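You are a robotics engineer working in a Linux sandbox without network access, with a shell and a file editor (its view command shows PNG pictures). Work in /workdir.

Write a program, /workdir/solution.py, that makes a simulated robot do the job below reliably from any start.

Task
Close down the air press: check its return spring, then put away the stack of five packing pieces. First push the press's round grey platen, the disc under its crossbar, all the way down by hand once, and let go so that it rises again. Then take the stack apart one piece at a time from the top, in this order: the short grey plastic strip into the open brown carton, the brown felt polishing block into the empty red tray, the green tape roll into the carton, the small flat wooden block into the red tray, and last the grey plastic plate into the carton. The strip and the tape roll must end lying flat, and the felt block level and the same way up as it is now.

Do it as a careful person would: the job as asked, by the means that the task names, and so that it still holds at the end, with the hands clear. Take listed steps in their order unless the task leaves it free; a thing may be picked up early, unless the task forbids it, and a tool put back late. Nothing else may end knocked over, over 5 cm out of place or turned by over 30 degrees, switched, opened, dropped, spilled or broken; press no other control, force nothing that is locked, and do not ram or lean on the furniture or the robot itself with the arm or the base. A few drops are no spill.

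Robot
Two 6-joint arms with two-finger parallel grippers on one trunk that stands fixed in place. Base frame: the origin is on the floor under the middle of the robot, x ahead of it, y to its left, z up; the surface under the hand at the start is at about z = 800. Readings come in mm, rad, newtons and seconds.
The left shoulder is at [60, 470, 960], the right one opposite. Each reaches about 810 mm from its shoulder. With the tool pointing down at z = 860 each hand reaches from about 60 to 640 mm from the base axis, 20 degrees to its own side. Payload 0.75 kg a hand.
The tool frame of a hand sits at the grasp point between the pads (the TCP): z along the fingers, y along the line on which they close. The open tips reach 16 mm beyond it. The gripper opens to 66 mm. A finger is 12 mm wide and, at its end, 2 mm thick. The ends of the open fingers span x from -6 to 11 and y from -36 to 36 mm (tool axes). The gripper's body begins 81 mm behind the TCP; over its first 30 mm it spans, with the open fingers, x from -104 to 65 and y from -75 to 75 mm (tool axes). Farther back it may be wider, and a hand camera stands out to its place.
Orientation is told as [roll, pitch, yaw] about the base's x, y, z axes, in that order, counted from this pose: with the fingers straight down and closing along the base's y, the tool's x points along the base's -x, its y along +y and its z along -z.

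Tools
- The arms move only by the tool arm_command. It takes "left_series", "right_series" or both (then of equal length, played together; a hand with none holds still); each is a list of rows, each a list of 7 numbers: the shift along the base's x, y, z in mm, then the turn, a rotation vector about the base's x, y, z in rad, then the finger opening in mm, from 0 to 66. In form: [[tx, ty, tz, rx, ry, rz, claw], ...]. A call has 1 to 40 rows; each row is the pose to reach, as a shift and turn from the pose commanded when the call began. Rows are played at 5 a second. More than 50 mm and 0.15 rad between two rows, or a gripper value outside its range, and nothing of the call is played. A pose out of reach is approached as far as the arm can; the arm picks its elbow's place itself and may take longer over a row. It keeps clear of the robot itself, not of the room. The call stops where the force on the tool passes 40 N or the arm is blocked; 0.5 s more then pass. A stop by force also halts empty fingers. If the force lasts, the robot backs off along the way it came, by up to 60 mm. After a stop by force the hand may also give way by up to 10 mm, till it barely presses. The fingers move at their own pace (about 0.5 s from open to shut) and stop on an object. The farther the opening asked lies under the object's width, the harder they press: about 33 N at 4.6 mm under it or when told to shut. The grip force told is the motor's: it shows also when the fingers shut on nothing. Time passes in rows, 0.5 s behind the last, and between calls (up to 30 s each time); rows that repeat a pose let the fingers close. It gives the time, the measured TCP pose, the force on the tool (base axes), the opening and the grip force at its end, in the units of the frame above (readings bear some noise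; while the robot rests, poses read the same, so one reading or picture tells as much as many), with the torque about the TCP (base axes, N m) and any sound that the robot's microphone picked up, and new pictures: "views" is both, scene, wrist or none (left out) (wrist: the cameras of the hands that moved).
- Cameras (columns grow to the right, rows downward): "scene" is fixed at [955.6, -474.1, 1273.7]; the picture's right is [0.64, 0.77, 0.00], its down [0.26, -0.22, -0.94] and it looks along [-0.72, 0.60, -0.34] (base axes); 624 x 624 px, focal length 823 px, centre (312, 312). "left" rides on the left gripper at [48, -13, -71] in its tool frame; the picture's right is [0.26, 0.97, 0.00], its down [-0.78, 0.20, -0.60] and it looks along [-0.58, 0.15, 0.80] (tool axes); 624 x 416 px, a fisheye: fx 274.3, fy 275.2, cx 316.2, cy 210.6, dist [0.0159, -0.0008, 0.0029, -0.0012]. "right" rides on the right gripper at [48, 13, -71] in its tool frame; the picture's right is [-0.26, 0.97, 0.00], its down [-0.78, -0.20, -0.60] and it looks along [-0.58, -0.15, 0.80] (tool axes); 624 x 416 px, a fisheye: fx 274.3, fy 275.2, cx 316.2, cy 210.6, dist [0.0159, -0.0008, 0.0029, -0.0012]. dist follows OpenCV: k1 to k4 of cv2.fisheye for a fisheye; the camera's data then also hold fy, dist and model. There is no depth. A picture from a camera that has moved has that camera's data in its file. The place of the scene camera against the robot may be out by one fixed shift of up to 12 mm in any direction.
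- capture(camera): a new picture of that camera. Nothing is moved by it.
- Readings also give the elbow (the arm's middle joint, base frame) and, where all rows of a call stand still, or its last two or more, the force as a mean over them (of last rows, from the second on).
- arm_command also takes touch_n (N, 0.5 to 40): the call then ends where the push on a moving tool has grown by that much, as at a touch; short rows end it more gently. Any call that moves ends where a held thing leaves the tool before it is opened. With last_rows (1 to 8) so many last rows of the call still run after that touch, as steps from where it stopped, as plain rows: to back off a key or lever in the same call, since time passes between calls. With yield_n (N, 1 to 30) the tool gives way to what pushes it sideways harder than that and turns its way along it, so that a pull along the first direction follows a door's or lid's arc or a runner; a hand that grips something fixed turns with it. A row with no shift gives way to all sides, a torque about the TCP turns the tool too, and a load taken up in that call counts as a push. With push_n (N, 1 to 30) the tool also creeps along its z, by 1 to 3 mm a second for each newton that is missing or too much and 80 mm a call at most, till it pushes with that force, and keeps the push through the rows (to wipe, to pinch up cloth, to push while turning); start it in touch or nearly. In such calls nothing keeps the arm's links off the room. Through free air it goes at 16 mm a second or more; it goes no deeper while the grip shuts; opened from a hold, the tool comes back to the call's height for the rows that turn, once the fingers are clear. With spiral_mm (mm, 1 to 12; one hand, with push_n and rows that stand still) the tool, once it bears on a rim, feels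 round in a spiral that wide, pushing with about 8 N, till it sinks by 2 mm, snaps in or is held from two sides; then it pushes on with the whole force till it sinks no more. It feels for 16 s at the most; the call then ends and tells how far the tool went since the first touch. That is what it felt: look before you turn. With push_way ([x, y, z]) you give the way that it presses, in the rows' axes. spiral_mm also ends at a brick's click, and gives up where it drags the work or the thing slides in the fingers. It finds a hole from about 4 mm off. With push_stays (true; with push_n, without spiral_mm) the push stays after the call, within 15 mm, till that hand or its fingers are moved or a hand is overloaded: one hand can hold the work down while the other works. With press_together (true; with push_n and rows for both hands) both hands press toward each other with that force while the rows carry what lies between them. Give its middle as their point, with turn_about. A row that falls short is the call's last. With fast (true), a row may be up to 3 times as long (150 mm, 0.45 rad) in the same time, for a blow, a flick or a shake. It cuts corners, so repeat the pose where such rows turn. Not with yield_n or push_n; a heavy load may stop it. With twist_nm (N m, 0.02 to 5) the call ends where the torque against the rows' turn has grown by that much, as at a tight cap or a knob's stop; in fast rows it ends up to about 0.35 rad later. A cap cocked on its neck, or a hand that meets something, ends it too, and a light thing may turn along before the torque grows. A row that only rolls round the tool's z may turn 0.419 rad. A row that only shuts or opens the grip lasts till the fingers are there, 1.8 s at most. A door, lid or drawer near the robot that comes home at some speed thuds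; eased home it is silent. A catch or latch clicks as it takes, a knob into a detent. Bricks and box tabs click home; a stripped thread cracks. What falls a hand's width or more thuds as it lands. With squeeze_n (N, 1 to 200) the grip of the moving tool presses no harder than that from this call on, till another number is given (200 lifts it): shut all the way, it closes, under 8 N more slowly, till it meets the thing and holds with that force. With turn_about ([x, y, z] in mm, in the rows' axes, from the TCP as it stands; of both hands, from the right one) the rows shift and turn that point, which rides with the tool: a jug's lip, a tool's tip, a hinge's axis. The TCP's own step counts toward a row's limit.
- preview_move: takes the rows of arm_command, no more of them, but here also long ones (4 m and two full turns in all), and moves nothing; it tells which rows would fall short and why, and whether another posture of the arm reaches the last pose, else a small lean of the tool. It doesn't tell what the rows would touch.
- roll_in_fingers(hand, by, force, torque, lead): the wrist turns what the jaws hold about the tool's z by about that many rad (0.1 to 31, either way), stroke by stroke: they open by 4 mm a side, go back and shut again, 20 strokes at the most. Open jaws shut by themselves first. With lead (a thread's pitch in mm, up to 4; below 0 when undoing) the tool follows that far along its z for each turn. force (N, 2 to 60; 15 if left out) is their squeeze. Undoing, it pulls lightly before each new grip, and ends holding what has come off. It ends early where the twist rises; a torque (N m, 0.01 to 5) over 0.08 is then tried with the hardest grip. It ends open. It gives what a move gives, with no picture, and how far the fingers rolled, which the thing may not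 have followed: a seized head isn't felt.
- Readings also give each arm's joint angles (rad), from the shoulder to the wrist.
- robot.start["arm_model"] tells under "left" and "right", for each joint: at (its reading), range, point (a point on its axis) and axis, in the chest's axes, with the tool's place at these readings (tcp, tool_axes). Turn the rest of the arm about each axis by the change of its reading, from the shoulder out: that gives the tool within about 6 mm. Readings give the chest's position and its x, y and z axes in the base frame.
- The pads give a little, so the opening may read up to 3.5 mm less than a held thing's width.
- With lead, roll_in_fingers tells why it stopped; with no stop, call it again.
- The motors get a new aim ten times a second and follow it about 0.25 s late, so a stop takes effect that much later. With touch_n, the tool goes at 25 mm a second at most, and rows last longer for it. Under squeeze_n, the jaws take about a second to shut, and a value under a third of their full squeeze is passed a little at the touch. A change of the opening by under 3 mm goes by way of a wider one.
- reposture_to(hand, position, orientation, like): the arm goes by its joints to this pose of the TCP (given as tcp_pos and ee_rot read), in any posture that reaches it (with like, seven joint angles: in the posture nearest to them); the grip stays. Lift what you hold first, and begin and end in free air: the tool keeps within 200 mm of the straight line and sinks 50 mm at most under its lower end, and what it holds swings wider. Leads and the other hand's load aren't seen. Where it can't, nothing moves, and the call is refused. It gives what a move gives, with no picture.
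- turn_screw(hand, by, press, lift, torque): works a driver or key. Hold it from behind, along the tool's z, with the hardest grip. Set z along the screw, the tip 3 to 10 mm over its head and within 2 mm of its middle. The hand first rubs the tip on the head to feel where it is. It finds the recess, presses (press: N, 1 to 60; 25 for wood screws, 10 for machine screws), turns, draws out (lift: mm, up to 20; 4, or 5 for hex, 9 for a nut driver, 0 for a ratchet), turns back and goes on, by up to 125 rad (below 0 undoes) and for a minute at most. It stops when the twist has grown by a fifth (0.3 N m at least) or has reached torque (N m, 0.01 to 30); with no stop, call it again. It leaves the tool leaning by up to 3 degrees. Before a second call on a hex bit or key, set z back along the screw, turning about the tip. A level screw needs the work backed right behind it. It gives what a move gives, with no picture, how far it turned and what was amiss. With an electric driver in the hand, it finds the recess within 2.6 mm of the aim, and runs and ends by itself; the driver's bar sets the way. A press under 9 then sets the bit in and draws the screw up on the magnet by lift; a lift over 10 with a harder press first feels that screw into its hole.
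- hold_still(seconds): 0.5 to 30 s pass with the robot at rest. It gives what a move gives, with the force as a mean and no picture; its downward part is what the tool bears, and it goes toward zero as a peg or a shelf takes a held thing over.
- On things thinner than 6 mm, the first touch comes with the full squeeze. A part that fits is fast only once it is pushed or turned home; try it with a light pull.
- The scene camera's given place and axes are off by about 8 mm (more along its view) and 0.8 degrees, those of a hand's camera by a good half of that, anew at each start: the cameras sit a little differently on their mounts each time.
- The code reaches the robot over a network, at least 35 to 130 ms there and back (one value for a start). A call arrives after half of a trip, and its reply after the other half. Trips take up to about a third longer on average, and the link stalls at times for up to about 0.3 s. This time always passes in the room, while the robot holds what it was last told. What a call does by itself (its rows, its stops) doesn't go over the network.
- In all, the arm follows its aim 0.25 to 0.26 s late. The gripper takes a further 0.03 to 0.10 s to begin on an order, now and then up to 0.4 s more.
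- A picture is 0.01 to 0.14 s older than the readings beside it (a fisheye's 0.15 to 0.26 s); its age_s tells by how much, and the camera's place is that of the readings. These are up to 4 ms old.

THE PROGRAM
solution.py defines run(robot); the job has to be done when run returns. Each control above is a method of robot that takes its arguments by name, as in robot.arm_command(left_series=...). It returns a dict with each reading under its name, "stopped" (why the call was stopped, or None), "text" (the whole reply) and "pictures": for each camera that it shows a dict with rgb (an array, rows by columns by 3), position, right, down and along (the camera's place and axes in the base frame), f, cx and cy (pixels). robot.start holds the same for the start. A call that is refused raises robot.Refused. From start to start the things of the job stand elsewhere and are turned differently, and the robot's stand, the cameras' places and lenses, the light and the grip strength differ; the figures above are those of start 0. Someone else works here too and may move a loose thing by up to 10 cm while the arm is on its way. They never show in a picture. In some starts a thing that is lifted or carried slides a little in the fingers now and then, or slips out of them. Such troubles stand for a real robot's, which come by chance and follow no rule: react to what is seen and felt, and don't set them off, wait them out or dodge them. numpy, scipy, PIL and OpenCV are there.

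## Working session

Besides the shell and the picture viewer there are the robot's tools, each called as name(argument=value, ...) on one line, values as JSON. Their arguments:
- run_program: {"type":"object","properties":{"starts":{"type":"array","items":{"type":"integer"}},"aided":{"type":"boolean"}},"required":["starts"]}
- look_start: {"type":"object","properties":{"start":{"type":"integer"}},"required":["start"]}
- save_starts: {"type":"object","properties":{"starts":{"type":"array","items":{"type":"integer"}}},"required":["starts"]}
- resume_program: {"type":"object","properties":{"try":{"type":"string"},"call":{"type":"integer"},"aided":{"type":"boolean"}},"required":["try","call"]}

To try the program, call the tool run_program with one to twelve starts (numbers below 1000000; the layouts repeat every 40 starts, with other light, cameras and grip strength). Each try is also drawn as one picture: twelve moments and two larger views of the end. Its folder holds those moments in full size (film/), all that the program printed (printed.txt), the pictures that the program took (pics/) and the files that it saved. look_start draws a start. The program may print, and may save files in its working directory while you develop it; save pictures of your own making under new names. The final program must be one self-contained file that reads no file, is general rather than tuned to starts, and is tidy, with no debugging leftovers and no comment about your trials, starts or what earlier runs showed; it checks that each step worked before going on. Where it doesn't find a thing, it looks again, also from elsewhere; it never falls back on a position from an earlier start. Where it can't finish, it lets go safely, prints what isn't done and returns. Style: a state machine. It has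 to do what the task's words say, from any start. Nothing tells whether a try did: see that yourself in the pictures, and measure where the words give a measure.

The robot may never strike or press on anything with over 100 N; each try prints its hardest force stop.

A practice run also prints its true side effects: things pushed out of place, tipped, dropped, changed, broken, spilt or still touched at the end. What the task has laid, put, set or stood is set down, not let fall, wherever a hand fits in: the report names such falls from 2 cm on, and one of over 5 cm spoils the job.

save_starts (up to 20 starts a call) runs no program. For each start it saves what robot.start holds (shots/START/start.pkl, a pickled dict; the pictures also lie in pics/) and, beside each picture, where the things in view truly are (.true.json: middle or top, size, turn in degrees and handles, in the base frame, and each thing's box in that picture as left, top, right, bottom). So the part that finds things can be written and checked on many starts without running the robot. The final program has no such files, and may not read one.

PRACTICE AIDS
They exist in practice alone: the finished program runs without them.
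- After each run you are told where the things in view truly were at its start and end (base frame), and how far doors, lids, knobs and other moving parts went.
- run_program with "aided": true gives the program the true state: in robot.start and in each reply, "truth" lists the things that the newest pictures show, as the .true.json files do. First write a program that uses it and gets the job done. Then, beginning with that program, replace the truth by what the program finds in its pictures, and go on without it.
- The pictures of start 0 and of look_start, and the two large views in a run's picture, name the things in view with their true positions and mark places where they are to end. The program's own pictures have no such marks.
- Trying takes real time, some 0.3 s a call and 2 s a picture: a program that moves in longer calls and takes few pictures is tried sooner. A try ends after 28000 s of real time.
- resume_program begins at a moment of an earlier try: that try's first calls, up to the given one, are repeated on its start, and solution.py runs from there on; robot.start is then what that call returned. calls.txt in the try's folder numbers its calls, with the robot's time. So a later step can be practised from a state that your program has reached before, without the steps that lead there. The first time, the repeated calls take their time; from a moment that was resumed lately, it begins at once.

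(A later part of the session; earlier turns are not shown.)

View /workdir/tmp/a.png

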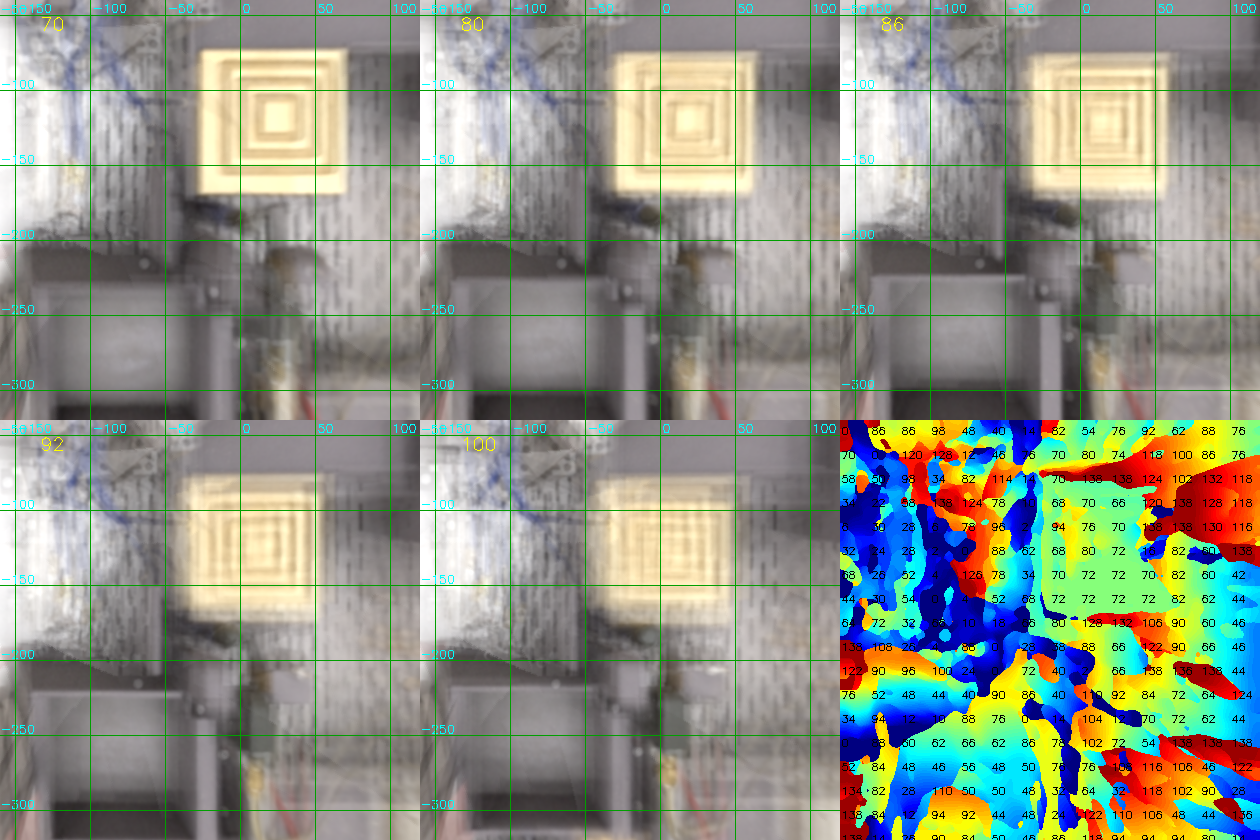

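```bash
cd /workdir; ls; cat b.sh; wc -l src/*; cat src/a_geometry.py
```

```text
__pycache__
b.sh
notes.txt
pics
runs
shots
solution.py
src
start0
tmp
tools
#!/bin/sh
cd /workdir; cat src/[a-y]_*.py src/z_debug.py > solution.py; python -m py_compile solution.py
  270 src/a_geometry.py
  203 src/b_arm.py
  459 src/c_vision.py
  328 src/d_plan.py
  294 src/e_job.py
   57 src/z_debug.py
 1611 total
"""Close down the air press: push its platen down once, then put away the stack.

Lengths are in mm and angles in rad; a pose is a 4 x 4 matrix. One Kalman filter, fed with the
outlines that the hand cameras see, learns where the things are and how far each hand is off its
readings. The state machine at the end of the file (Job) acts on that estimate.
"""
import itertools
from contextlib import suppress
from functools import cache, partial, reduce

import cv2
import numpy as np
from numpy.linalg import inv, norm
from scipy.spatial import ConvexHull
from scipy.spatial.transform import Rotation

BENCH = 800.0       # height of the work surface
WIDE_OPEN = 66.0    # largest finger opening
TIP = np.array([4.3, 0.0, 16.3])    # middle of the fingertips, tool frame
WALL = 2.5          # thickness of the containers' walls and floors
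BAR_ANGLE = 0.681   # direction of the press's crossbar
PLATEN_RADIUS, PLATEN_TOP, PLATEN_STROKE = 32.5, 148.0, 70.0
HOSES = {"blue": [(-110, -20, 124), (-108, -100, 124), (-112, -125, 50)],       # in the press's frame
         "red": [(-14, 40, 278), (-20, 100, 262), (-21, 135, 230), (-21, 143, 60)]}
X, Y, Z = np.eye(3)
RANDOM = np.random.default_rng(0)


# ------------------------------------------------------------------ rigid motions

def frame(position=(0, 0, 0), rotation=np.eye(3)):
    """Pose, or array of poses, from positions and rotation matrices."""
    position = np.asarray(position, float)
    pose = np.zeros(np.broadcast_shapes(position.shape[:-1], rotation.shape[:-2]) + (4, 4))
    pose[..., :3, :3], pose[..., :3, 3], pose[..., 3, 3] = rotation, position, 1
    return pose


def turn(vector):
    """Rotation matrices of rotation vectors."""
    vector = np.array(vector, float)
    return Rotation.from_rotvec(vector.reshape(-1, 3)).as_matrix().reshape(vector.shape + (3,))


def about(axis, angle):
    return turn(np.multiply.outer(angle, axis))


def place(pose, points):
    """Points of a pose's own frame in the outer frame."""
    if np.ndim(points) == 1:
        return pose[..., :3, :3] @ points + pose[..., :3, 3]
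    return points @ pose[..., :3, :3].swapaxes(-1, -2) + pose[..., None, :3, 3]


def shifted(pose, shift):
    return frame(pose[..., :3, 3] + shift, pose[..., :3, :3])


def nudged(pose, twist):
    """The pose shifted by twist[:3] and turned about its own origin by twist[3:]."""
    return frame(pose[..., :3, 3] + twist[..., :3], turn(twist[..., 3:]) @ pose[..., :3, :3])


def twist_between(start, end):
    change = end[..., :3, :3] @ start[..., :3, :3].swapaxes(-1, -2)
    vector = Rotation.from_matrix(change.reshape(-1, 3, 3)).as_rotvec().reshape(change.shape[:-1])
    return np.concatenate([end[..., :3, 3] - start[..., :3, 3], vector], -1)


def heading(pose):
    return np.arctan2(pose[1, 0], pose[0, 0])


def unit(vector):
    return vector / (norm(vector, axis=-1, keepdims=True) + 1e-12)


def ramp(value, zero_at, one_at):
    return np.clip((value - zero_at) / (one_at - zero_at), 0, 1)


def grid(*axes):
    """Every combination of the given values, as one array per axis."""
    return [values.ravel() for values in np.meshgrid(*axes, indexing="ij")]


def circle(count):
    return np.arange(count) * 2 * np.pi / count


def evolve(guesses, score, mutate, scales, keep, brood):
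    """Random search that breeds from the best guesses at shrinking scales; gives the winner."""
    for scale in scales:
        best = guesses[np.argsort(-score(guesses, scale))[:keep]]
        guesses = np.concatenate([best, mutate(np.repeat(best, brood, 0), scale)])
    return guesses[np.argmax(score(guesses, scales[-1]))]


# ------------------------------------------------------------------ shapes

class Solid:
    """A convex body: its face planes and points spread along its edges."""

    def __init__(self, corners, colour=None, step=4.0, creased=False, skip=lambda point: False):
        self.corners, self.colour = np.array(corners, float), colour
        hull = ConvexHull(self.corners)
        self.planes = np.unique(hull.equations.round(6), axis=0)
        samples = []
        for face, neighbours in enumerate(hull.neighbors):
            for corner, other in enumerate(neighbours):
                first, second = hull.equations[[face, other], :3]
                if other < face or first @ second > 0.9999:
                    continue
                start, end = self.corners[np.delete(hull.simplices[face], corner)]
                count = max(1, round(norm(end - start) / step))
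                span = unit(np.cross(first, second)) * norm(end - start) / count
                samples += [(start + (end - start) * (i + 0.5) / count, span, first, second)
                            for i in range(count)]
        samples = [sample for sample in samples if not skip(sample[0])]
        self.points, self.spans, self.first, self.second = np.array(samples).swapaxes(0, 1)
        self.creases = creased & ((self.first * self.second).sum(1) < 0.5)

    def distance(self, points):
        """A lower bound of the distance of points from the body, negative inside."""
        return reduce(np.maximum, (points @ plane[:3] + plane[3] for plane in self.planes))

    def entry(self, eye, rays):
        """After how many times its length each ray from the eye enters the body (inf: never)."""
        slope = rays @ self.planes[:, :3].T
        crossing = -(eye @ self.planes[:, :3].T + self.planes[:, 3]) / np.where(slope == 0, 1e-12, slope)
        enter = np.where(slope < 0, crossing, 0).max(-1)
        return np.where(enter < np.where(slope >= 0, crossing, np.inf).min(-1), enter, np.inf)


def cuboid(xs, ys, zs):
    return np.array(list(itertools.product(xs, ys, zs)), float)


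def slab(length, width, *heights):
    return cuboid((-length / 2, length / 2), (-width / 2, width / 2), heights)


def drum(diameter, *heights, sides=36):
    angle, height = grid(circle(sides), heights)
    return np.c_[diameter / 2 * np.cos(angle), diameter / 2 * np.sin(angle), height]


def hose(radius, *course):
    """Corners of the straight pieces that stand for a hose."""
    knot = slab(2 * radius, 2 * radius, -radius, radius)
    return [np.vstack([knot + start, knot + end]) for start, end in itertools.pairwise(course)]


def finger(side, opening, back):
    """Corners of a finger from its tip to the tool's z = back; it tapers evenly."""
    length = TIP[2] - back
    root = cuboid((-0.8 - 0.353 * length, 9.4 + 0.201 * length), (0.088 * length, 0.455 * length), [back])
    corners = np.vstack([cuboid((-0.8, 9.4), (0, 0.4), [TIP[2]]), root])
    return (corners + Y * opening / 2) * (1, side, 1)


@cache
def hand_solids(arm_side, opening):
    """The two fingers, their carriages, the rail, the motor, the two cameras, the wrist and the crank."""
    parts = [finger(side, opening, -56) for side in (-1, 1)]
    parts += [(cuboid((-20, 16), (4, 27), (-80, -56)) + Y * opening / 2) * (1, side, 1) for side in (-1, 1)]
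    parts += [np.vstack([cuboid((-24, 16), (-75, 75), (-99, -81)), cuboid((-12, 5), (-72, 72), [-73]),
                         cuboid([19], (-45, 45), (-99, -73))]),
              cuboid((-36, 12), (-20, 20), (-165, -99)),
              slab(15, 17, -7.5, 7.5) @ about(Y, 0.63) + (53.5, -14.5 * arm_side, -78.5),
              cuboid((-22, 55), (-22, 22), (-12, 12)) @ about(Y, -0.44) + (-87, 0, -115),
              cuboid((-30, 30), (-30, 30), (-220, -140)),
              cuboid((0, 28), (-50, 50), (-99, -90))]
    return [Solid(corners, step=100) for corners in parts]


class Thing:
    """Something to be found: the solids that show in pictures, and those that are in the way."""

    def __init__(self, name, looks, body=None, masks=(), plainness=0.55):
        self.name, self.looks, self.body = name, looks, looks if body is None else body
        self.masks = masks      # solids of its own that can hide its outline
        self.plainness = plainness      # share of its outline that a search must find
        self.colour = looks[0].colour
        self.corners = np.vstack([solid.corners for solid in looks])
        self.size = np.ptp(self.corners, axis=0)
        self.grips = [(side * axis, np.zeros(3), width) for axis, width in zip((X, Y, Z), self.size)
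                      for side in (-1, 1) if width < WIDE_OPEN - 5]     # closing axis, middle, width
        self.rests = about(X, [0.0])    # the ways in which it can lie
        self.may_lean = False   # whether it may end up on top of others, not quite level
        self.pose = None        # in the base frame, or in the tool frame of the holder
        self.holder = None
        self.slots = None       # its place in the filter's state

    def top(self):
        return place(self.pose, self.corners)[:, 2].max()

    def bottom(self):
        return place(self.pose, self.corners)[:, 2].min()

    def holds(self, other):
        """Whether the middle of another thing lies inside this one's box."""
        return (abs(place(inv(self.pose), other.pose[:3, 3])) < self.size / 2).all()


def make_block(name, length, width, height, colour, may_lean=False):
    block = Thing(name, [Solid(slab(length, width, -height / 2, height / 2), colour)])
    block.may_lean = may_lean
    return block


def make_felt_block():
    sole = Solid(slab(60, 40, -16, -10), "pale")
    back = Solid(np.vstack([slab(59, 39, -10, 12.5), slab(57, 37, 15), slab(52, 32, 16)]), "brown")
    block = Thing("felt block", [back, sole], [Solid(slab(60, 40, -16, 16), "brown")], [sole, back])
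    block.rests = np.concatenate([about(X, circle(4)), about(Y, circle(4)[1::2])])
    return block


def make_tape_roll():
    roll = Thing("tape roll", [Solid(drum(62, -9.5, 9.5), "green")],
                 [Solid(drum(62.5, -9.5, 9.5, sides=18), "green")])
    roll.grips = [(side * axis, 25 * spoke, width) for spoke in drum(2, 0, sides=24)
                  for axis, width in ((spoke, 12), (Z, 19)) for side in (-1, 1)]
    return roll


def make_stack(pieces):
    """The pieces, top one first, as one thing, and the height of each one's middle in it."""
    thickness = np.array([piece.size[2] for piece in pieces])
    heights = thickness.sum() / 2 - np.cumsum(thickness) + thickness / 2
    looks = [Solid(solid.corners + height * Z, solid.colour, 8)
             for piece, height in zip(pieces, heights) for solid in piece.looks]
    looks.sort(key=lambda solid: solid.colour in ("grey", "pale"))      # a telling colour first
    return Thing("stack", looks, masks=looks), heights


def make_container(name, length, width, height, colour):
    half = height / 2
    shell = np.vstack([slab(length - 1.8, width - 1.8, -half), slab(length - 0.5, width - 0.5, half)])
    walls = [slab(WALL, width, -half, half) + side * X * (length - WALL) / 2 for side in (-1, 1)]
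    walls += [slab(length, WALL, -half, half) + side * Y * (width - WALL) / 2 for side in (-1, 1)]
    floor = Solid(slab(length, width, -half, WALL - half), colour, step=200)
    shell = Solid(shell, colour, 5, skip=lambda point: point[2] < 0 and abs(point[:2]).min() < 44)  # labels
    return Thing(name, [shell], [Solid(corners, colour, 6) for corners in walls] + [floor], plainness=0.75)


def make_fingers(opening):
    return Thing("fingers", [Solid(finger(side, opening, -32), "dark", 2, skip=lambda point: point[2] < -31)
                             for side in (-1, 1)])


def make_platen():
    return Thing("platen", [Solid(drum(2 * PLATEN_RADIUS, PLATEN_TOP - 14, PLATEN_TOP), None, creased=True)])


def make_press():
    """The press, about the point of the bench under its ram; its x points away from the operator."""
    bar = Solid(slab(227, 19, 152, 170.5) @ about(Z, BAR_ANGLE).T, None, 6)
    cylinder = Solid(drum(23, 170, 280, sides=16), None, 6)
    pipe = Solid(drum(9.3, 5, 130, sides=12) + (-110.8, 16.4, 0), None, 8)
    parts = [slab(28, 28, 0, 152) + side * np.array([81, 65, 0]) for side in (-1, 1)]
    parts += [slab(14, 14, 170, 178) + (-81, -65, 0), drum(26, 170, 297, sides=6)]
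    parts += [np.vstack([drum(11, 0, 132, sides=8), drum(7, 135.5, sides=8)]) + (-111, 16, 0)]
    parts += hose(5, (-111, 16, 124), *HOSES["blue"]) + hose(5, (0, 0, 278), *HOSES["red"])
    parts += [cuboid((-35, 90), (-160, 45), (0, 60)), cuboid((-165, -35), (-210, 31), (0, 55)),
              cuboid((-146, -15), (225, 450), (0, 48)), cuboid((-142, 60), (-300, -210), (0, 90)),
              cuboid((-190, -130), (-310, -255), (0, 700))]
    return Thing("press", [bar, cylinder, pipe], [bar] + [Solid(corners, step=8) for corners in parts], [bar], 0.68)
```

```bash
cd /workdir; cat src/b_arm.py; cat src/d_plan.py
```

```text
# ------------------------------------------------------------------ arms

class Setback(Exception):
    """A step did not work out."""


class Blocked(Setback):
    """A move was stopped before its end."""


class Arm:
    """One arm: its kinematics, its learnt errors and moves that make up for joint friction."""

    JOINTS = [0, 1, 3, 4, 5, 6]     # the readings that belong to real joints
    SAG = np.array([0, 14, 8, 0, 0, 0]) * 1e-3          # mean lag of a joint behind its aim
    STICTION = np.array([2, 17, 9, 3, 3, 1]) * 1e-3     # added lag against the way it moves
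    STIFFNESS = np.array([100, 180, 215, 45, 60, 18]) * 1e3     # N mm per rad
    OFFSET, PLAY, BASE, HAND, MOUNT = (slice(i, i + 6) for i in range(0, 30, 6))
    ERROR_SIGMA = np.array([0.02, 0.02, 0.02, 0.04, 0.04, 0.04,
                            0.0012, 0.0015, 0.0015, 0.003, 0.003, 0.003,
                            6, 6, 6, 0.007, 0.007, 0.007,
                            1, 1, 1, 0.008, 0.008, 0.008,
                            4, 4, 4, 0.009, 0.009, 0.009])

    def __init__(self, robot, name):
        self.robot, self.name = robot, name
        model = robot.start["arm_model"][name]
        points = np.array(model["point"])[self.JOINTS]
        self.limits = np.array(model["range"])[self.JOINTS]
        self.shoulder = points[1] + robot.start["chest position"]
        self.side = np.sign(self.shoulder[1])
        self.signs = np.where([1, 0, 0, 1, 0, 1], np.sign(model["axis"][0][2]), 1)
        self.upper, self.fore = norm(points[2] - points[1]), norm(points[4] - points[2])
        self.hand = norm(model["tcp"] - points[4])
        self.crook = np.arccos(unit(points[4] - points[2]) @ unit(points[2] - points[1]))
        self.crook = model["at"][3] - self.crook    # elbow reading at which the arm is straight
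        self.errors, self.slots = np.zeros(30), None
        self.read(robot.start)
        self.stiction, self.load, self.leanings = self.STICTION, np.zeros(3), 0
        self.aim, self.claw = self.joints - self.lag(self.joints, 0), WIDE_OPEN
        self.calibrated = False
        picture = robot.start["pictures"][name]
        axes = Rotation.from_matrix(np.c_[picture["right"], picture["down"], picture["along"]])
        self.mount = inv(self.forward(self.joints)) @ frame(picture["position"], axes.as_matrix())
        self.lens = Lens(picture)
        self.last_look = self.joints

    def read(self, reply):
        self.joints = np.array(reply[self.name + "_joint angles"])[self.JOINTS]
        self.opening = reply[self.name + "_grip_width"]
        self.force = np.array(reply[self.name + "_ft_force"])
        self.heard = reply.get("heard", "")

    def solids(self, opening):
        return hand_solids(self.side, round(opening))

    def forward(self, joints):
        """Tool pose of an ideal arm at these joint angles."""
        waist, shoulder, elbow, swivel, pitch, roll = np.moveaxis(joints * self.signs, -1, 0)
        upper = about(Z, waist) @ about(Y, shoulder + self.crook)
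        fore = about(Z, waist) @ about(Y, shoulder + elbow)
        tool = fore @ about(Z, swivel) @ about(Y, pitch) @ about(Z, roll)
        return frame(self.shoulder + (self.upper * upper + self.fore * fore + self.hand * tool) @ Z, tool)

    def reach(self, joints):
        """From the shoulder to the wrist."""
        return place(self.forward(joints), -self.hand * Z) - self.shoulder

    def base(self, errors):
        return nudged(frame(self.shoulder), errors[..., self.BASE]) @ frame(-self.shoulder)

    def tool(self, joints=None, errors=None):
        """Where the tool truly is at these readings, as far as the arm's errors are known."""
        joints = self.joints if joints is None else joints
        errors = self.errors if errors is None else errors
        ideal = self.forward(joints + errors[..., self.OFFSET] + errors[..., self.PLAY])
        return self.base(errors) @ ideal @ nudged(frame(), errors[..., self.HAND])

    def solve(self, pose, reserve=6):
        """Readings that bring the tool to a pose, or a reserve short of full reach; and the reach to spare."""
        ideal = inv(self.base(self.errors)) @ pose @ inv(nudged(frame(), self.errors[self.HAND]))
        x, y, z = np.moveaxis(place(ideal, -self.hand * Z) - self.shoulder, -1, 0)
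        spare = self.upper + self.fore - 1 - np.sqrt(x * x + y * y + z * z)
        stretch = self.upper + self.fore - 1 - np.clip(spare, reserve, 500)
        bend = np.arccos((stretch ** 2 - self.upper ** 2 - self.fore ** 2) / (2 * self.upper * self.fore))
        lean = np.arctan2(np.hypot(x, y), z) - np.arctan2(np.sin(bend), self.upper / self.fore + np.cos(bend))
        waist = np.arctan2(y, x)
        wrist = (about(Z, waist) @ about(Y, lean + bend)).swapaxes(-1, -2) @ ideal[..., :3, :3]
        joints = np.stack([waist, lean - self.crook, bend + self.crook,
                           np.arctan2(wrist[..., 1, 2], wrist[..., 0, 2]),
                           np.arccos(np.clip(wrist[..., 2, 2], -1, 1)),
                           np.arctan2(wrist[..., 2, 1], -wrist[..., 2, 0])], -1)
        joints = joints * self.signs - self.errors[self.OFFSET] - self.errors[self.PLAY]
        room = np.minimum(joints - self.limits[:, 0], self.limits[:, 1] - joints).min(-1)
        room = np.minimum(room, joints[..., 4] - 0.2)
        return joints, np.minimum(spare, 300 * (room - 0.04))

    def play(self, aims, claw=None, rest=1, **options):
        """Send joint aims as rows of arm_command."""
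        claw = self.claw if claw is None else float(np.clip(claw, 0, WIDE_OPEN))
        steps = [self.aim]
        for aim in aims:
            gap = twist_between(self.forward(steps[-1]), self.forward(aim))
            count = int(max(norm(gap[:3]) / 45, norm(gap[3:]) / (0.42 if options.get("fast") else 0.14))) + 1
            steps += list(np.linspace(steps[-1], aim, count + 1)[1:])
        claws = list(np.linspace(self.claw, claw, len(steps))[1:]) + [claw] * rest
        steps = steps[1:] + steps[-1:] * rest
        for first in range(0, len(steps), 40):
            part = slice(first, first + 40)
            rows = np.c_[twist_between(self.forward(self.aim), self.forward(np.array(steps[part]))), claws[part]]
            reply = self.robot.arm_command(**{self.name + "_series": rows.tolist()}, **options)
            self.read(reply)
            self.aim, self.claw = steps[part][-1], claws[part][-1]
            if reply["stopped"]:
                self.aim, self.load, self.leanings = self.joints, np.zeros(3), 5
                raise Blocked(reply["stopped"])
            if "out of reach" in reply["text"]:
                self.aim = self.joints
                raise Blocked("the hand falls short of its aim")
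        return reply

    def lag(self, joints, way):
        """How far the joints rest off their aims after moving a given way (-1 to 1 for each)."""
        load = np.ones(6)
        load[1] = norm(self.reach(joints)[:2]) / 500
        return load * self.SAG - way * (0.4 + 0.6 * load) * self.stiction

    def follow(self, path, claw=None, retries=2):
        """Move along a path of readings, each aim led by the lag; the miss teaches the friction."""
        start, middle = self.joints, self.lag(self.joints, 0)
        way = way_before = np.clip((start - self.aim - middle) / (self.lag(start, 1) - middle), -1, 1)
        self.aim, self.leanings = start - self.lag(start, way), 0
        aims, anchor = [], start
        for joints in path:
            moving = abs(joints - anchor) > 0.0015
            way, anchor = np.where(moving, np.sign(joints - anchor), way), np.where(moving, joints, anchor)
            if not aims:
                aims.append(0.3 * self.aim + 0.7 * (start - self.lag(start, way)))
            aims.append(joints - self.lag(joints, way))
        try:
            self.play(aims, claw)
        except Blocked:     # near full reach, friction alone can trip the force stop
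            if not retries or self.joints[2] - self.crook > 0.9:
                raise
            return self.follow(path[np.argmin(norm(path - self.joints, axis=1)):], claw, retries - 1)
        miss = self.joints - path[-1]
        overshoot = np.clip(miss * (way - way_before) / 2, -self.STICTION, self.STICTION)
        self.stiction = np.clip(self.stiction - 0.15 * overshoot, 0.3 * self.STICTION, 2 * self.STICTION)
        self.aim = self.aim + 0.6 * (abs(self.joints - start) > 0.003) * miss

    def strain(self, joints, point, force):
        """How far a force on a point of the tool holds the joints off their aims."""
        work = place(self.forward(joints + 1e-5 * np.eye(7, 6, -1)), point) @ force
        return (work[1:] - work[0]) / 1e-5 / self.STIFFNESS

    def lean(self, path, point, loads, sinks, **options):
        """Move along a path of readings while a point of the tool bears the given forces."""
        def aim(joints, way, load, drag):
            return (joints - self.lag(joints, way * (1, 0, 0, 1, 1, 1)) - self.strain(joints, point, load)
                    - self.strain(joints, -self.hand * Z, drag))

        self.leanings += 1      # the force read tells the aim: well along the arm, and on average in height
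        felt = aim(self.joints, np.zeros(6), self.load, self.force - self.load)
        stray, along = self.reach(felt) - self.reach(self.aim), unit(self.reach(self.aim))
        stray = along * (along @ stray) + Z * stray[2] / min(self.leanings, 5)
        self.aim = self.solve(shifted(self.tool(self.aim), stray), reserve=0)[0]
        ways = (np.diff([self.joints, *path], axis=0) / 0.002).clip(-1, 1)
        drag = (4 if sinks else -8) * Z     # the friction of shoulder and elbow, as a force on the wrist
        self.play([aim(*row, drag) for row in zip(path, ways, loads)], **options)
        self.load = loads[-1]

    def path_to(self, pose, step, joints=None):
        """Readings that take the tool along a straight line while the wrist joints turn evenly."""
        joints = self.joints if joints is None else joints
        start, end = self.tool(joints), self.solve(pose)[0]
        count = int(max(norm(pose[:3, 3] - start[:3, 3]), 250 * abs(end - joints).max()) / step) + 1
        share = np.linspace(0, 1, count + 1)[1:, None]
        share = (share + 0.5 - 0.5 * np.cos(np.pi * share)) / 2
        turning = self.tool(joints + share * (end - joints))
        path = self.solve(frame(start[:3, 3] + share * (pose - start)[:3, 3], turning[:, :3, :3]))[0]
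        path = np.unwrap(np.vstack([joints, path]), axis=0)[1:]
        return np.clip(path, self.limits[:, 0] + 0.03, self.limits[:, 1] - 0.03)

    def move(self, pose, step=25.0, within=None):
        """Go to a pose at about `step` mm a row; with `within`, correct till it is that near."""
        self.follow(self.path_to(pose, step))
        for _ in range(5 if within else 0):
            if norm(place(self.tool(), TIP) - place(pose, TIP)) < within:
                break
            self.follow(self.path_to(pose, step))

    def grip(self, opening, rows=1):
        try:
            self.play([self.aim] * rows, opening, rest=2)
        except Blocked:     # the hand bears on something: ease it first
            self.move(shifted(self.tool(), 2 * Z))
            self.play([self.aim] * rows, opening, rest=2)

    def photograph(self):
        reply = self.play([self.aim], views="wrist")
        return View(self, reply["pictures"][self.name]["rgb"])


# ------------------------------------------------------------------ planning

DOWN = np.diag([-1.0, 1.0, -1.0])   # the tool pointing down, its camera looking ahead
ROOMY = 30.0                        # gaps wider than this are all alike
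SAFE = 14.0                         # the gap to keep on the way


def pointing(yaw, tilt, bearing):
    """Tool rotation: turned by yaw about the vertical, then its tips swung out toward a bearing."""
    return about(Z, bearing) @ about(Y, -tilt) @ about(Z, yaw - bearing) @ DOWN


def least(*values):
    """A smooth minimum, so that the second worst of several margins counts as well."""
    return -1.5 * np.logaddexp.reduce(-np.array(np.broadcast_arrays(*values)) / 1.5)


def clearance(solids, poses, obstacles, level=BENCH):
    """For each pose of the moving solids: the least gap to all that stands higher than a level."""
    shape, poses = poses.shape[:-2], poses.reshape(-1, 4, 4)
    corners = place(poses, np.vstack([solid.corners for solid in solids]))
    low, high = corners.min((0, 1)) - ROOMY, corners.max((0, 1)) + ROOMY
    height = corners[..., 2].min(1) - level
    gap, edges = np.where(height < -1, height, ROOMY), [np.zeros((1, 3))]
    for thing in obstacles:
        for solid in thing.body:
            extent = place(thing.pose, solid.corners)
            if (extent.max(0) > low).all() and (extent.min(0) < high).all() and extent[:, 2].max() > level + 2:
                gap = np.minimum(gap, solid.distance(place(inv(thing.pose), corners)).min(1))
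                points = place(thing.pose, solid.points)
                edges.append(points[((points > low) & (points < high)).all(1)])
    for part in np.array_split(np.arange(len(poses)), len(poses) // 100 + 1):
        points = place(inv(poses[part]), np.vstack(edges))
        gap[part] = np.min([gap[part]] + [solid.distance(points).min(1) for solid in solids], axis=0)
    return gap.reshape(shape)


def plan_route(arm, goal, solids, obstacles):
    """Joint path to a pose: up, across at the lowest height that clears the obstacles, and down."""
    ends = np.array([arm.tool(), goal])
    at_ends = np.minimum(SAFE, clearance(solids, ends, obstacles) - 1)
    routes = []
    for height in ends[:, 2, 3].max() + np.arange(0, 300, 15):
        raised = arm.tool(arm.solve(shifted(ends, np.outer(height - ends[:, 2, 3], Z)), reserve=30)[0])
        rises, sinks = height - ends[:, 2, 3] > 3
        legs = [(raised[0], at_ends[0])] * int(rises) + [(raised[1] if sinks else goal, SAFE)]
        path, shortfall = arm.joints[None], 0
        for pose, wanted in legs + [(goal, at_ends[1])] * int(sinks):
            leg = arm.path_to(pose, 22, path[-1])
            path = np.vstack([path, leg])
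            shortfall += max(wanted - clearance(solids, arm.tool(leg), obstacles).min(), 0)
        routes.append((shortfall + 0.02 * height, path[1:]))
        if not shortfall:
            break
    return min(routes, key=lambda route: route[0])[1]


class Push:
    """A way to push the platen with one finger of the open hand, clear of the rest of the press.

    This near to full reach, the friction of a sinking arm reads as a force that, on top of the
    spring's, trips the force stop. So the push is made in strokes of the waist and the wrist, and
    the arm sinks between them, while the finger merely holds the platen. The numbers of a push are
    the finger's side and its spot on the platen (along and across the crossbar); at a stroke's end,
    the hand's swing about the line from the shoulder and its roll; how much more it is rolled at a
    stroke's start; and the elbow's bend at the end.
    """

    SPREAD = np.array([0, 3, 2, 0.15, 0.2, 0.2, 0.08])
    LEAST_BEND, LEAST_SWING, LEAST_RIM = 0.28, 0.4, 4.5
    TOUCH = PLATEN_TOP + 3.5    # height of the fingertip's middle when it meets the platen
    STROKE = 40.0   # the length of a stroke
    GIVE = 8.0      # by about so much the arm gives way under the spring in the last stroke
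    PACE = 5.7      # mm of a stroke in one row
    FLEX = 0.16     # by so much the arm stretches per mm of a stroke, so that the elbow's friction helps
    PULL = 0.06
    LIFT = 0.05     # and by so much the shoulder lifts the wrist, so that its friction helps too
    CHECKS = np.array([[-35, -15, 0, 19, 38, 32, 44, 53, 62, PLATEN_STROKE],    # depths on the way down,
                       [1, 1, 1, 0.5, 0, 1, 0.68, 0.42, 0.2, 0]])       # and the share of a stroke to go

    def __init__(self, arm, press, side):
        self.arm, self.press = arm, press
        self.boost = 0.0    # force that the spring has been found to need beyond the usual
        guesses = grid([side], [0], [23], np.arange(-1.6, 1.6, 0.15), circle(24) - np.pi, [0], [0.45, 0.7])
        self.refine(np.stack(guesses, 1), np.geomspace(1, 0.15, 14))

    def refine(self, guesses, scales):
        def mutate(numbers, scale):
            return numbers + scale * self.SPREAD * RANDOM.normal(size=numbers.shape)

        self.numbers = evolve(guesses, lambda numbers, _: self.rate(numbers), mutate, scales, 12, 12)
        self.merit = self.rate(self.numbers[None])[0]

    def update(self):
        """Adapt the push to what has been seen."""
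        self.refine(self.numbers[None], np.geomspace(0.4, 0.1, 12))

    def stand_off(self, distance):
        return self.poses([-35], self.STROKE)[0] @ frame(-distance * Z)

    def poses(self, depths, to_go=0, numbers=None):
        """Tool poses at these depths (below 0: over the platen) with so much of a stroke to go."""
        numbers = self.numbers if numbers is None else numbers
        side, along, across, swing, roll, more_roll, bend = numbers.T[..., None]
        arm, (depths, to_go) = self.arm, np.broadcast_arrays(depths, to_go)
        lever = place(nudged(frame(), arm.errors[Arm.HAND]), self.fingertip(side)) + arm.hand * Z
        lever = lever @ turn(arm.errors[Arm.HAND][3:])

        def triangle(depth, stretch):
            """Shoulder, wrist and fingertip; the wrist's height is middle + radius * cos(swing)."""
            spot = np.broadcast_arrays(along, across - 0.4 * (depth + 12).clip(max=0), self.TOUCH - depth)
            spot = place(self.press.pose, np.stack(spot, -1) @ about(Z, BAR_ANGLE).T)
            x, y, z = np.moveaxis(spot - place(arm.base(arm.errors), arm.shoulder), -1, 0)
            span, length = np.sqrt(x * x + y * y + z * z), norm(lever, axis=-1)
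            slope = np.arccos(z / span)
            kink = np.arccos(np.clip((span ** 2 + length ** 2 - stretch ** 2) / (2 * span * length), -1, 0.999))
            return (frame(spot, about(Z, np.arctan2(y, x)) @ about(Y, slope)), kink,
                    z - length * np.cos(slope) * np.cos(kink), length * np.sin(slope) * np.sin(kink))

        stretch = (arm.upper + arm.fore) * np.cos(bend / 2)
        *_, middle, radius = triangle(depths + to_go, stretch)
        stretch = stretch - self.FLEX * to_go
        more_bend = 2 * np.arccos(stretch / (arm.upper + arm.fore)) - bend
        wrist = middle + radius * np.cos(swing) - arm.fore * more_bend - self.LIFT * to_go
        tip, kink, middle, radius = triangle(depths, stretch)
        swing = np.sign(swing) * np.arccos(np.clip((wrist - middle) / radius, -1, 1))
        rotation = about(Z, swing) @ about(Y, kink) @ about(Z, roll + more_roll * to_go / self.STROKE)
        return tip @ frame(0 * Z, rotation @ turn(np.cross(unit(lever), Z))) @ frame(-self.fingertip(side))

    @staticmethod
    def fingertip(side, opening=WIDE_OPEN):
        return TIP + np.multiply.outer(side, Y * opening / 2)

    def rate(self, numbers):
        poses = self.poses(self.CHECKS[0], self.CHECKS[1] * self.STROKE, numbers)
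        hand = self.arm.solids(WIDE_OPEN)
        fingers, body = (clearance(part, poses, [self.press], BENCH + 62).min(1) for part in (hand[:2], hand[2:]))
        rim = PLATEN_RADIUS - norm(numbers[:, 1:3] - (2, 0), axis=1)
        spare, slack = self.arm.solve(poses)[1].min(1), numbers[:, 6] - self.LEAST_BEND
        musts = [spare, body + 1, rim - self.LEAST_RIM, 100 * slack, 30 * (abs(numbers[:, 3]) - self.LEAST_SWING)]
        shortfall = np.minimum(musts, 0).sum(0)
        sweep = norm(twist_between(poses[:, 2], poses[:, -1])[:, 3:], axis=1)
        return least(1.6 * fingers, body, 1.2 * rim, 2 + 20 * slack) + 2 * shortfall - 3 * sweep

    def spot(self):
        """Where the finger is, in the press's frame."""
        return place(inv(self.press.pose) @ self.arm.tool(), self.fingertip(self.numbers[0], self.arm.opening))

    def depth(self):
        """How far the finger has the platen pushed in."""
        return self.TOUCH - self.spot()[2]

    def is_on_platen(self):
        return norm(self.spot()[:2]) < PLATEN_RADIUS and self.depth() < PLATEN_STROKE + 7

    def is_bearing(self):
        """Whether the finger is on the platen and bears a load."""
        reach = unit(self.arm.reach(self.arm.joints))
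        return self.is_on_platen() and self.arm.force @ unit(Z - reach[2] * reach) > 12

    def withdraw(self):
        """Let the platen up gently and lift the finger off it."""
        for _ in range(3):
            with suppress(Blocked):
                if self.depth() > 15:
                    self.glide(-5, self.STROKE)
                if self.depth() < 15:
                    return self.glide(-35, self.STROKE)
        raise Blocked("the finger does not come off the platen")

    def glide(self, depth, to_go):
        """Move to a pose of the push without pushing on; a platen that is in follows the finger."""
        now, options = self.depth(), np.arange(self.STROKE + 1)
        wound = options[np.argmin(norm(self.arm.solve(self.poses(now, options))[0] - self.arm.joints, axis=1))]
        rows = int(max(abs(depth - now), abs(to_go - wound)) / 7) + 1
        depths, to_go = np.linspace((now, wound), (depth, to_go), rows + 1)[1:].T
        self.bear(depths, to_go, (depths > -0.1) * (9 + 0.13 * depths), sinks=depth + to_go[-1] > now + wound - 10)

    def stroke(self):
        """Wind the arm up with the finger on the platen, then push on as far as one stroke goes."""
        start = np.clip(self.depth() + 2, 0, PLATEN_STROKE + self.GIVE - 34)
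        end = min(start + self.STROKE, PLATEN_STROKE + self.GIVE)
        self.glide(start, end - start)
        depths = np.linspace(start, end, round((end - start) / self.PACE) + 1)[1:]
        self.bear(depths, end - depths, 24 + self.boost + 0.09 * depths, fast=self.PACE > 9)
        self.boost = np.clip(self.boost + 0.3 * (min(end - 2, PLATEN_STROKE + 2) - self.depth()), -1, 4)

    def bear(self, depths, to_go, forces, sinks=False, **options):
        """Move while pressing on the platen, at a slant that works a strayed finger back to its spot."""
        stray = (self.spot() - about(Z, BAR_ANGLE) @ self.numbers[1:4]) * (1, 1, 0)
        loads = np.outer(forces, Z + (self.PULL * stray).clip(-0.25, 0.25))
        path = self.arm.solve(self.poses(depths, to_go), reserve=2)[0]
        self.arm.lean(path, self.fingertip(self.numbers[0]), loads, sinks, **options)


def grasps(piece, width):
    """Tool poses, in the piece's frame, that take it from above where it has this width."""
    poses = [np.zeros((0, 4, 4))]
    pitch = np.linspace(-0.9, 0.9, 13)
    for axis, middle, span in piece.grips:
        down = -piece.pose[2, :3]
        if span == width and abs(axis @ down) < 0.7:
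            down = unit(down - axis * (axis @ down))
            thickness = np.ptp(piece.corners @ down)
            depth = np.minimum(thickness / 2 - min(0.2 * thickness, 4) - 5 * abs(np.sin(pitch)), 8)
            poses.append(frame(middle, np.c_[np.cross(axis, down), axis, down] @ about(Y, pitch))
                         @ frame(np.outer(depth / np.cos(pitch), Z) - TIP))
    return np.concatenate(poses)


class Transfer:
    """A way for one arm to take a piece and to lay it in a container, right way up.

    Its numbers are the index of the grasp, and the piece's x, y and yaw in the container.
    """

    SPREAD = np.array([0.7, 8, 8, 0.3])
    APPROACH_GAP, RELEASE_GAP = 16.0, 9.0     # by so much the fingers are wider than the piece

    def __init__(self, world, arm, width, piece, container, follower):
        self.world, self.arm, self.width = world, arm, width
        self.piece, self.container, self.follower = piece, container, follower
        self.opening = min(width + self.APPROACH_GAP, WIDE_OPEN)
        self.grasps, self.merit, self.origin = grasps(piece, width), -np.inf, piece.pose
        self.grasps = self.grasps[self.strain(piece.pose @ self.grasps) < 10] if len(self.grasps) else []
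        if len(self.grasps):
            poses = piece.pose @ self.grasps
            gaps = clearance(arm.solids(self.opening), poses, self.obstacles(), piece.bottom())
            self.costs = self.strain(poses) + np.maximum(5 - gaps, 0) + 2 * np.arccos(-poses[:, 2, 2].clip(-1, 1))
            self.choose_spot()

    def obstacles(self):
        return [thing for thing in self.world.standing() if thing is not self.piece]

    def contents(self):
        return [thing for thing in self.world.contents(self.container) if thing is not self.piece]

    def strain(self, poses):
        """What it costs to work at, and over, poses that are near the limits of the arm."""
        spare = np.minimum(*self.arm.solve(np.array([poses, shifted(poses, 55 * Z)]))[1])
        return 0.1 * np.maximum(40 - spare, 0) + np.maximum(12 - spare, 0)

    def choose_spot(self):
        """Search the whole container: its floor or, failing that, the top of what it holds."""
        for self.on_top in (False, True):
            limits = np.r_[len(self.grasps) / 2, self.container.size[:2] / 2 - 30, np.pi]
            guesses = RANDOM.uniform(-limits, limits, (1500, 4)) + (limits[0] - 0.5, 0, 0, 0)
            self.refine(guesses, np.geomspace(1, 0.1, 9), 30)
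            if self.gaps(self.numbers[None])[0].min() > 1 or not (self.contents() and self.piece.may_lean):
                break

    def update(self):
        """Adapt the spot to how the piece really sits in the hand, and to what has been seen."""
        self.grasps, self.costs = inv(self.piece.pose)[None], np.zeros(1)
        merit = self.merit
        self.refine(self.numbers[None], np.geomspace(0.4, 0.05, 6), 8)
        if self.merit < min(merit - 1, 1):
            self.choose_spot()

    def refine(self, guesses, scales, keep):
        def mutate(numbers, scale):
            return numbers + scale * self.SPREAD * RANDOM.normal(size=numbers.shape)

        self.numbers = evolve(guesses, lambda numbers, _: self.rate(numbers), mutate, scales, keep, 7)
        self.merit = self.rate(self.numbers[None])[0]

    def level(self):
        """The height at which the piece comes to rest."""
        return max([self.container.bottom() + 3] + [thing.top() for thing in self.contents() if self.on_top])

    def chosen(self, numbers):
        return np.rint(numbers[..., 0]).astype(int).clip(0, len(self.grasps) - 1)

    def spots(self, numbers):
        middles = place(self.container.pose, numbers[..., 1:] * (1, 1, 0))
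        middles[..., 2] = self.level() + self.piece.size[2] / 2
        return frame(middles, about(Z, numbers[..., 3] + heading(self.container.pose)))

    def wall_gap(self, spots):
        corners = place(inv(self.container.pose) @ spots, self.piece.corners)
        return (self.container.size / 2 - WALL - abs(corners))[..., :2].min((1, 2))

    def gaps(self, numbers):
        """The gaps around the piece and around the hand that lets go of it."""
        spots = self.spots(numbers)
        hand = self.arm.solids(min(self.width + self.RELEASE_GAP, WIDE_OPEN))
        return (np.minimum(self.wall_gap(spots), clearance(self.piece.body, spots, self.contents(), self.level())),
                clearance(hand, spots @ self.grasps[self.chosen(numbers)], self.obstacles(), self.level()))

    def rate(self, numbers):
        spots, chosen, contents = self.spots(numbers), self.chosen(numbers), self.contents()
        margin = ROOMY
        if self.on_top and contents:    # near the middle of what is to carry it
            middle = np.average([thing.pose[:2, 3] for thing in contents], 0, [thing.size.prod() for thing in contents])
            margin = 12 - 0.5 * norm(spots[:, :2, 3] - middle, axis=1)
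        elif self.follower and not contents:    # leave a corner free for the piece that follows
            radius, *corner = grid(np.arange(25, 50, 1.5), (-1, 1), (-1, 1), [0])
            centres = np.stack(corner, 1) * (self.container.size / 2 - 2.5 - radius[:, None])
            centres = place(inv(spots) @ self.container.pose, centres) * (1, 1, 0)
            margin = np.minimum(self.piece.body[0].distance(centres), radius).max(1)
            margin -= norm(self.follower.corners[:, :2], axis=1).max()
        return least(*self.gaps(numbers), margin, 10) - self.costs[chosen] - self.strain(spots @ self.grasps[chosen])

    def grasp_pose(self):
        return self.piece.pose @ self.grasps[self.chosen(self.numbers)]

    def release_pose(self):
        return self.spots(self.numbers) @ self.grasps[self.chosen(self.numbers)]

    def rim_pose(self):
        """Over the spot, with the piece's underside just below the container's rim."""
        return shifted(self.release_pose(), max(self.container.top() - 6 - self.level(), 7) * Z)

    def entry_pose(self):
        """As far beside the rim pose as gives the most room for passing the rim."""
        shifts = np.stack(grid(*[np.linspace(-10, 10, 9)] * 2, [0]), 1)
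        poses = shifted(self.rim_pose(), shifts)
        gaps = least(clearance(self.arm.solids(self.width), poses, self.obstacles()),
                     self.wall_gap(poses @ self.piece.pose), SAFE)
        return poses[np.argmax(gaps - 0.2 * norm(shifts, axis=1))]

    def hover_pose(self):
        return shifted(self.entry_pose(), (SAFE + 9) * Z)

    def is_gripped(self):
        return -5 < self.arm.opening - self.width < 7
```

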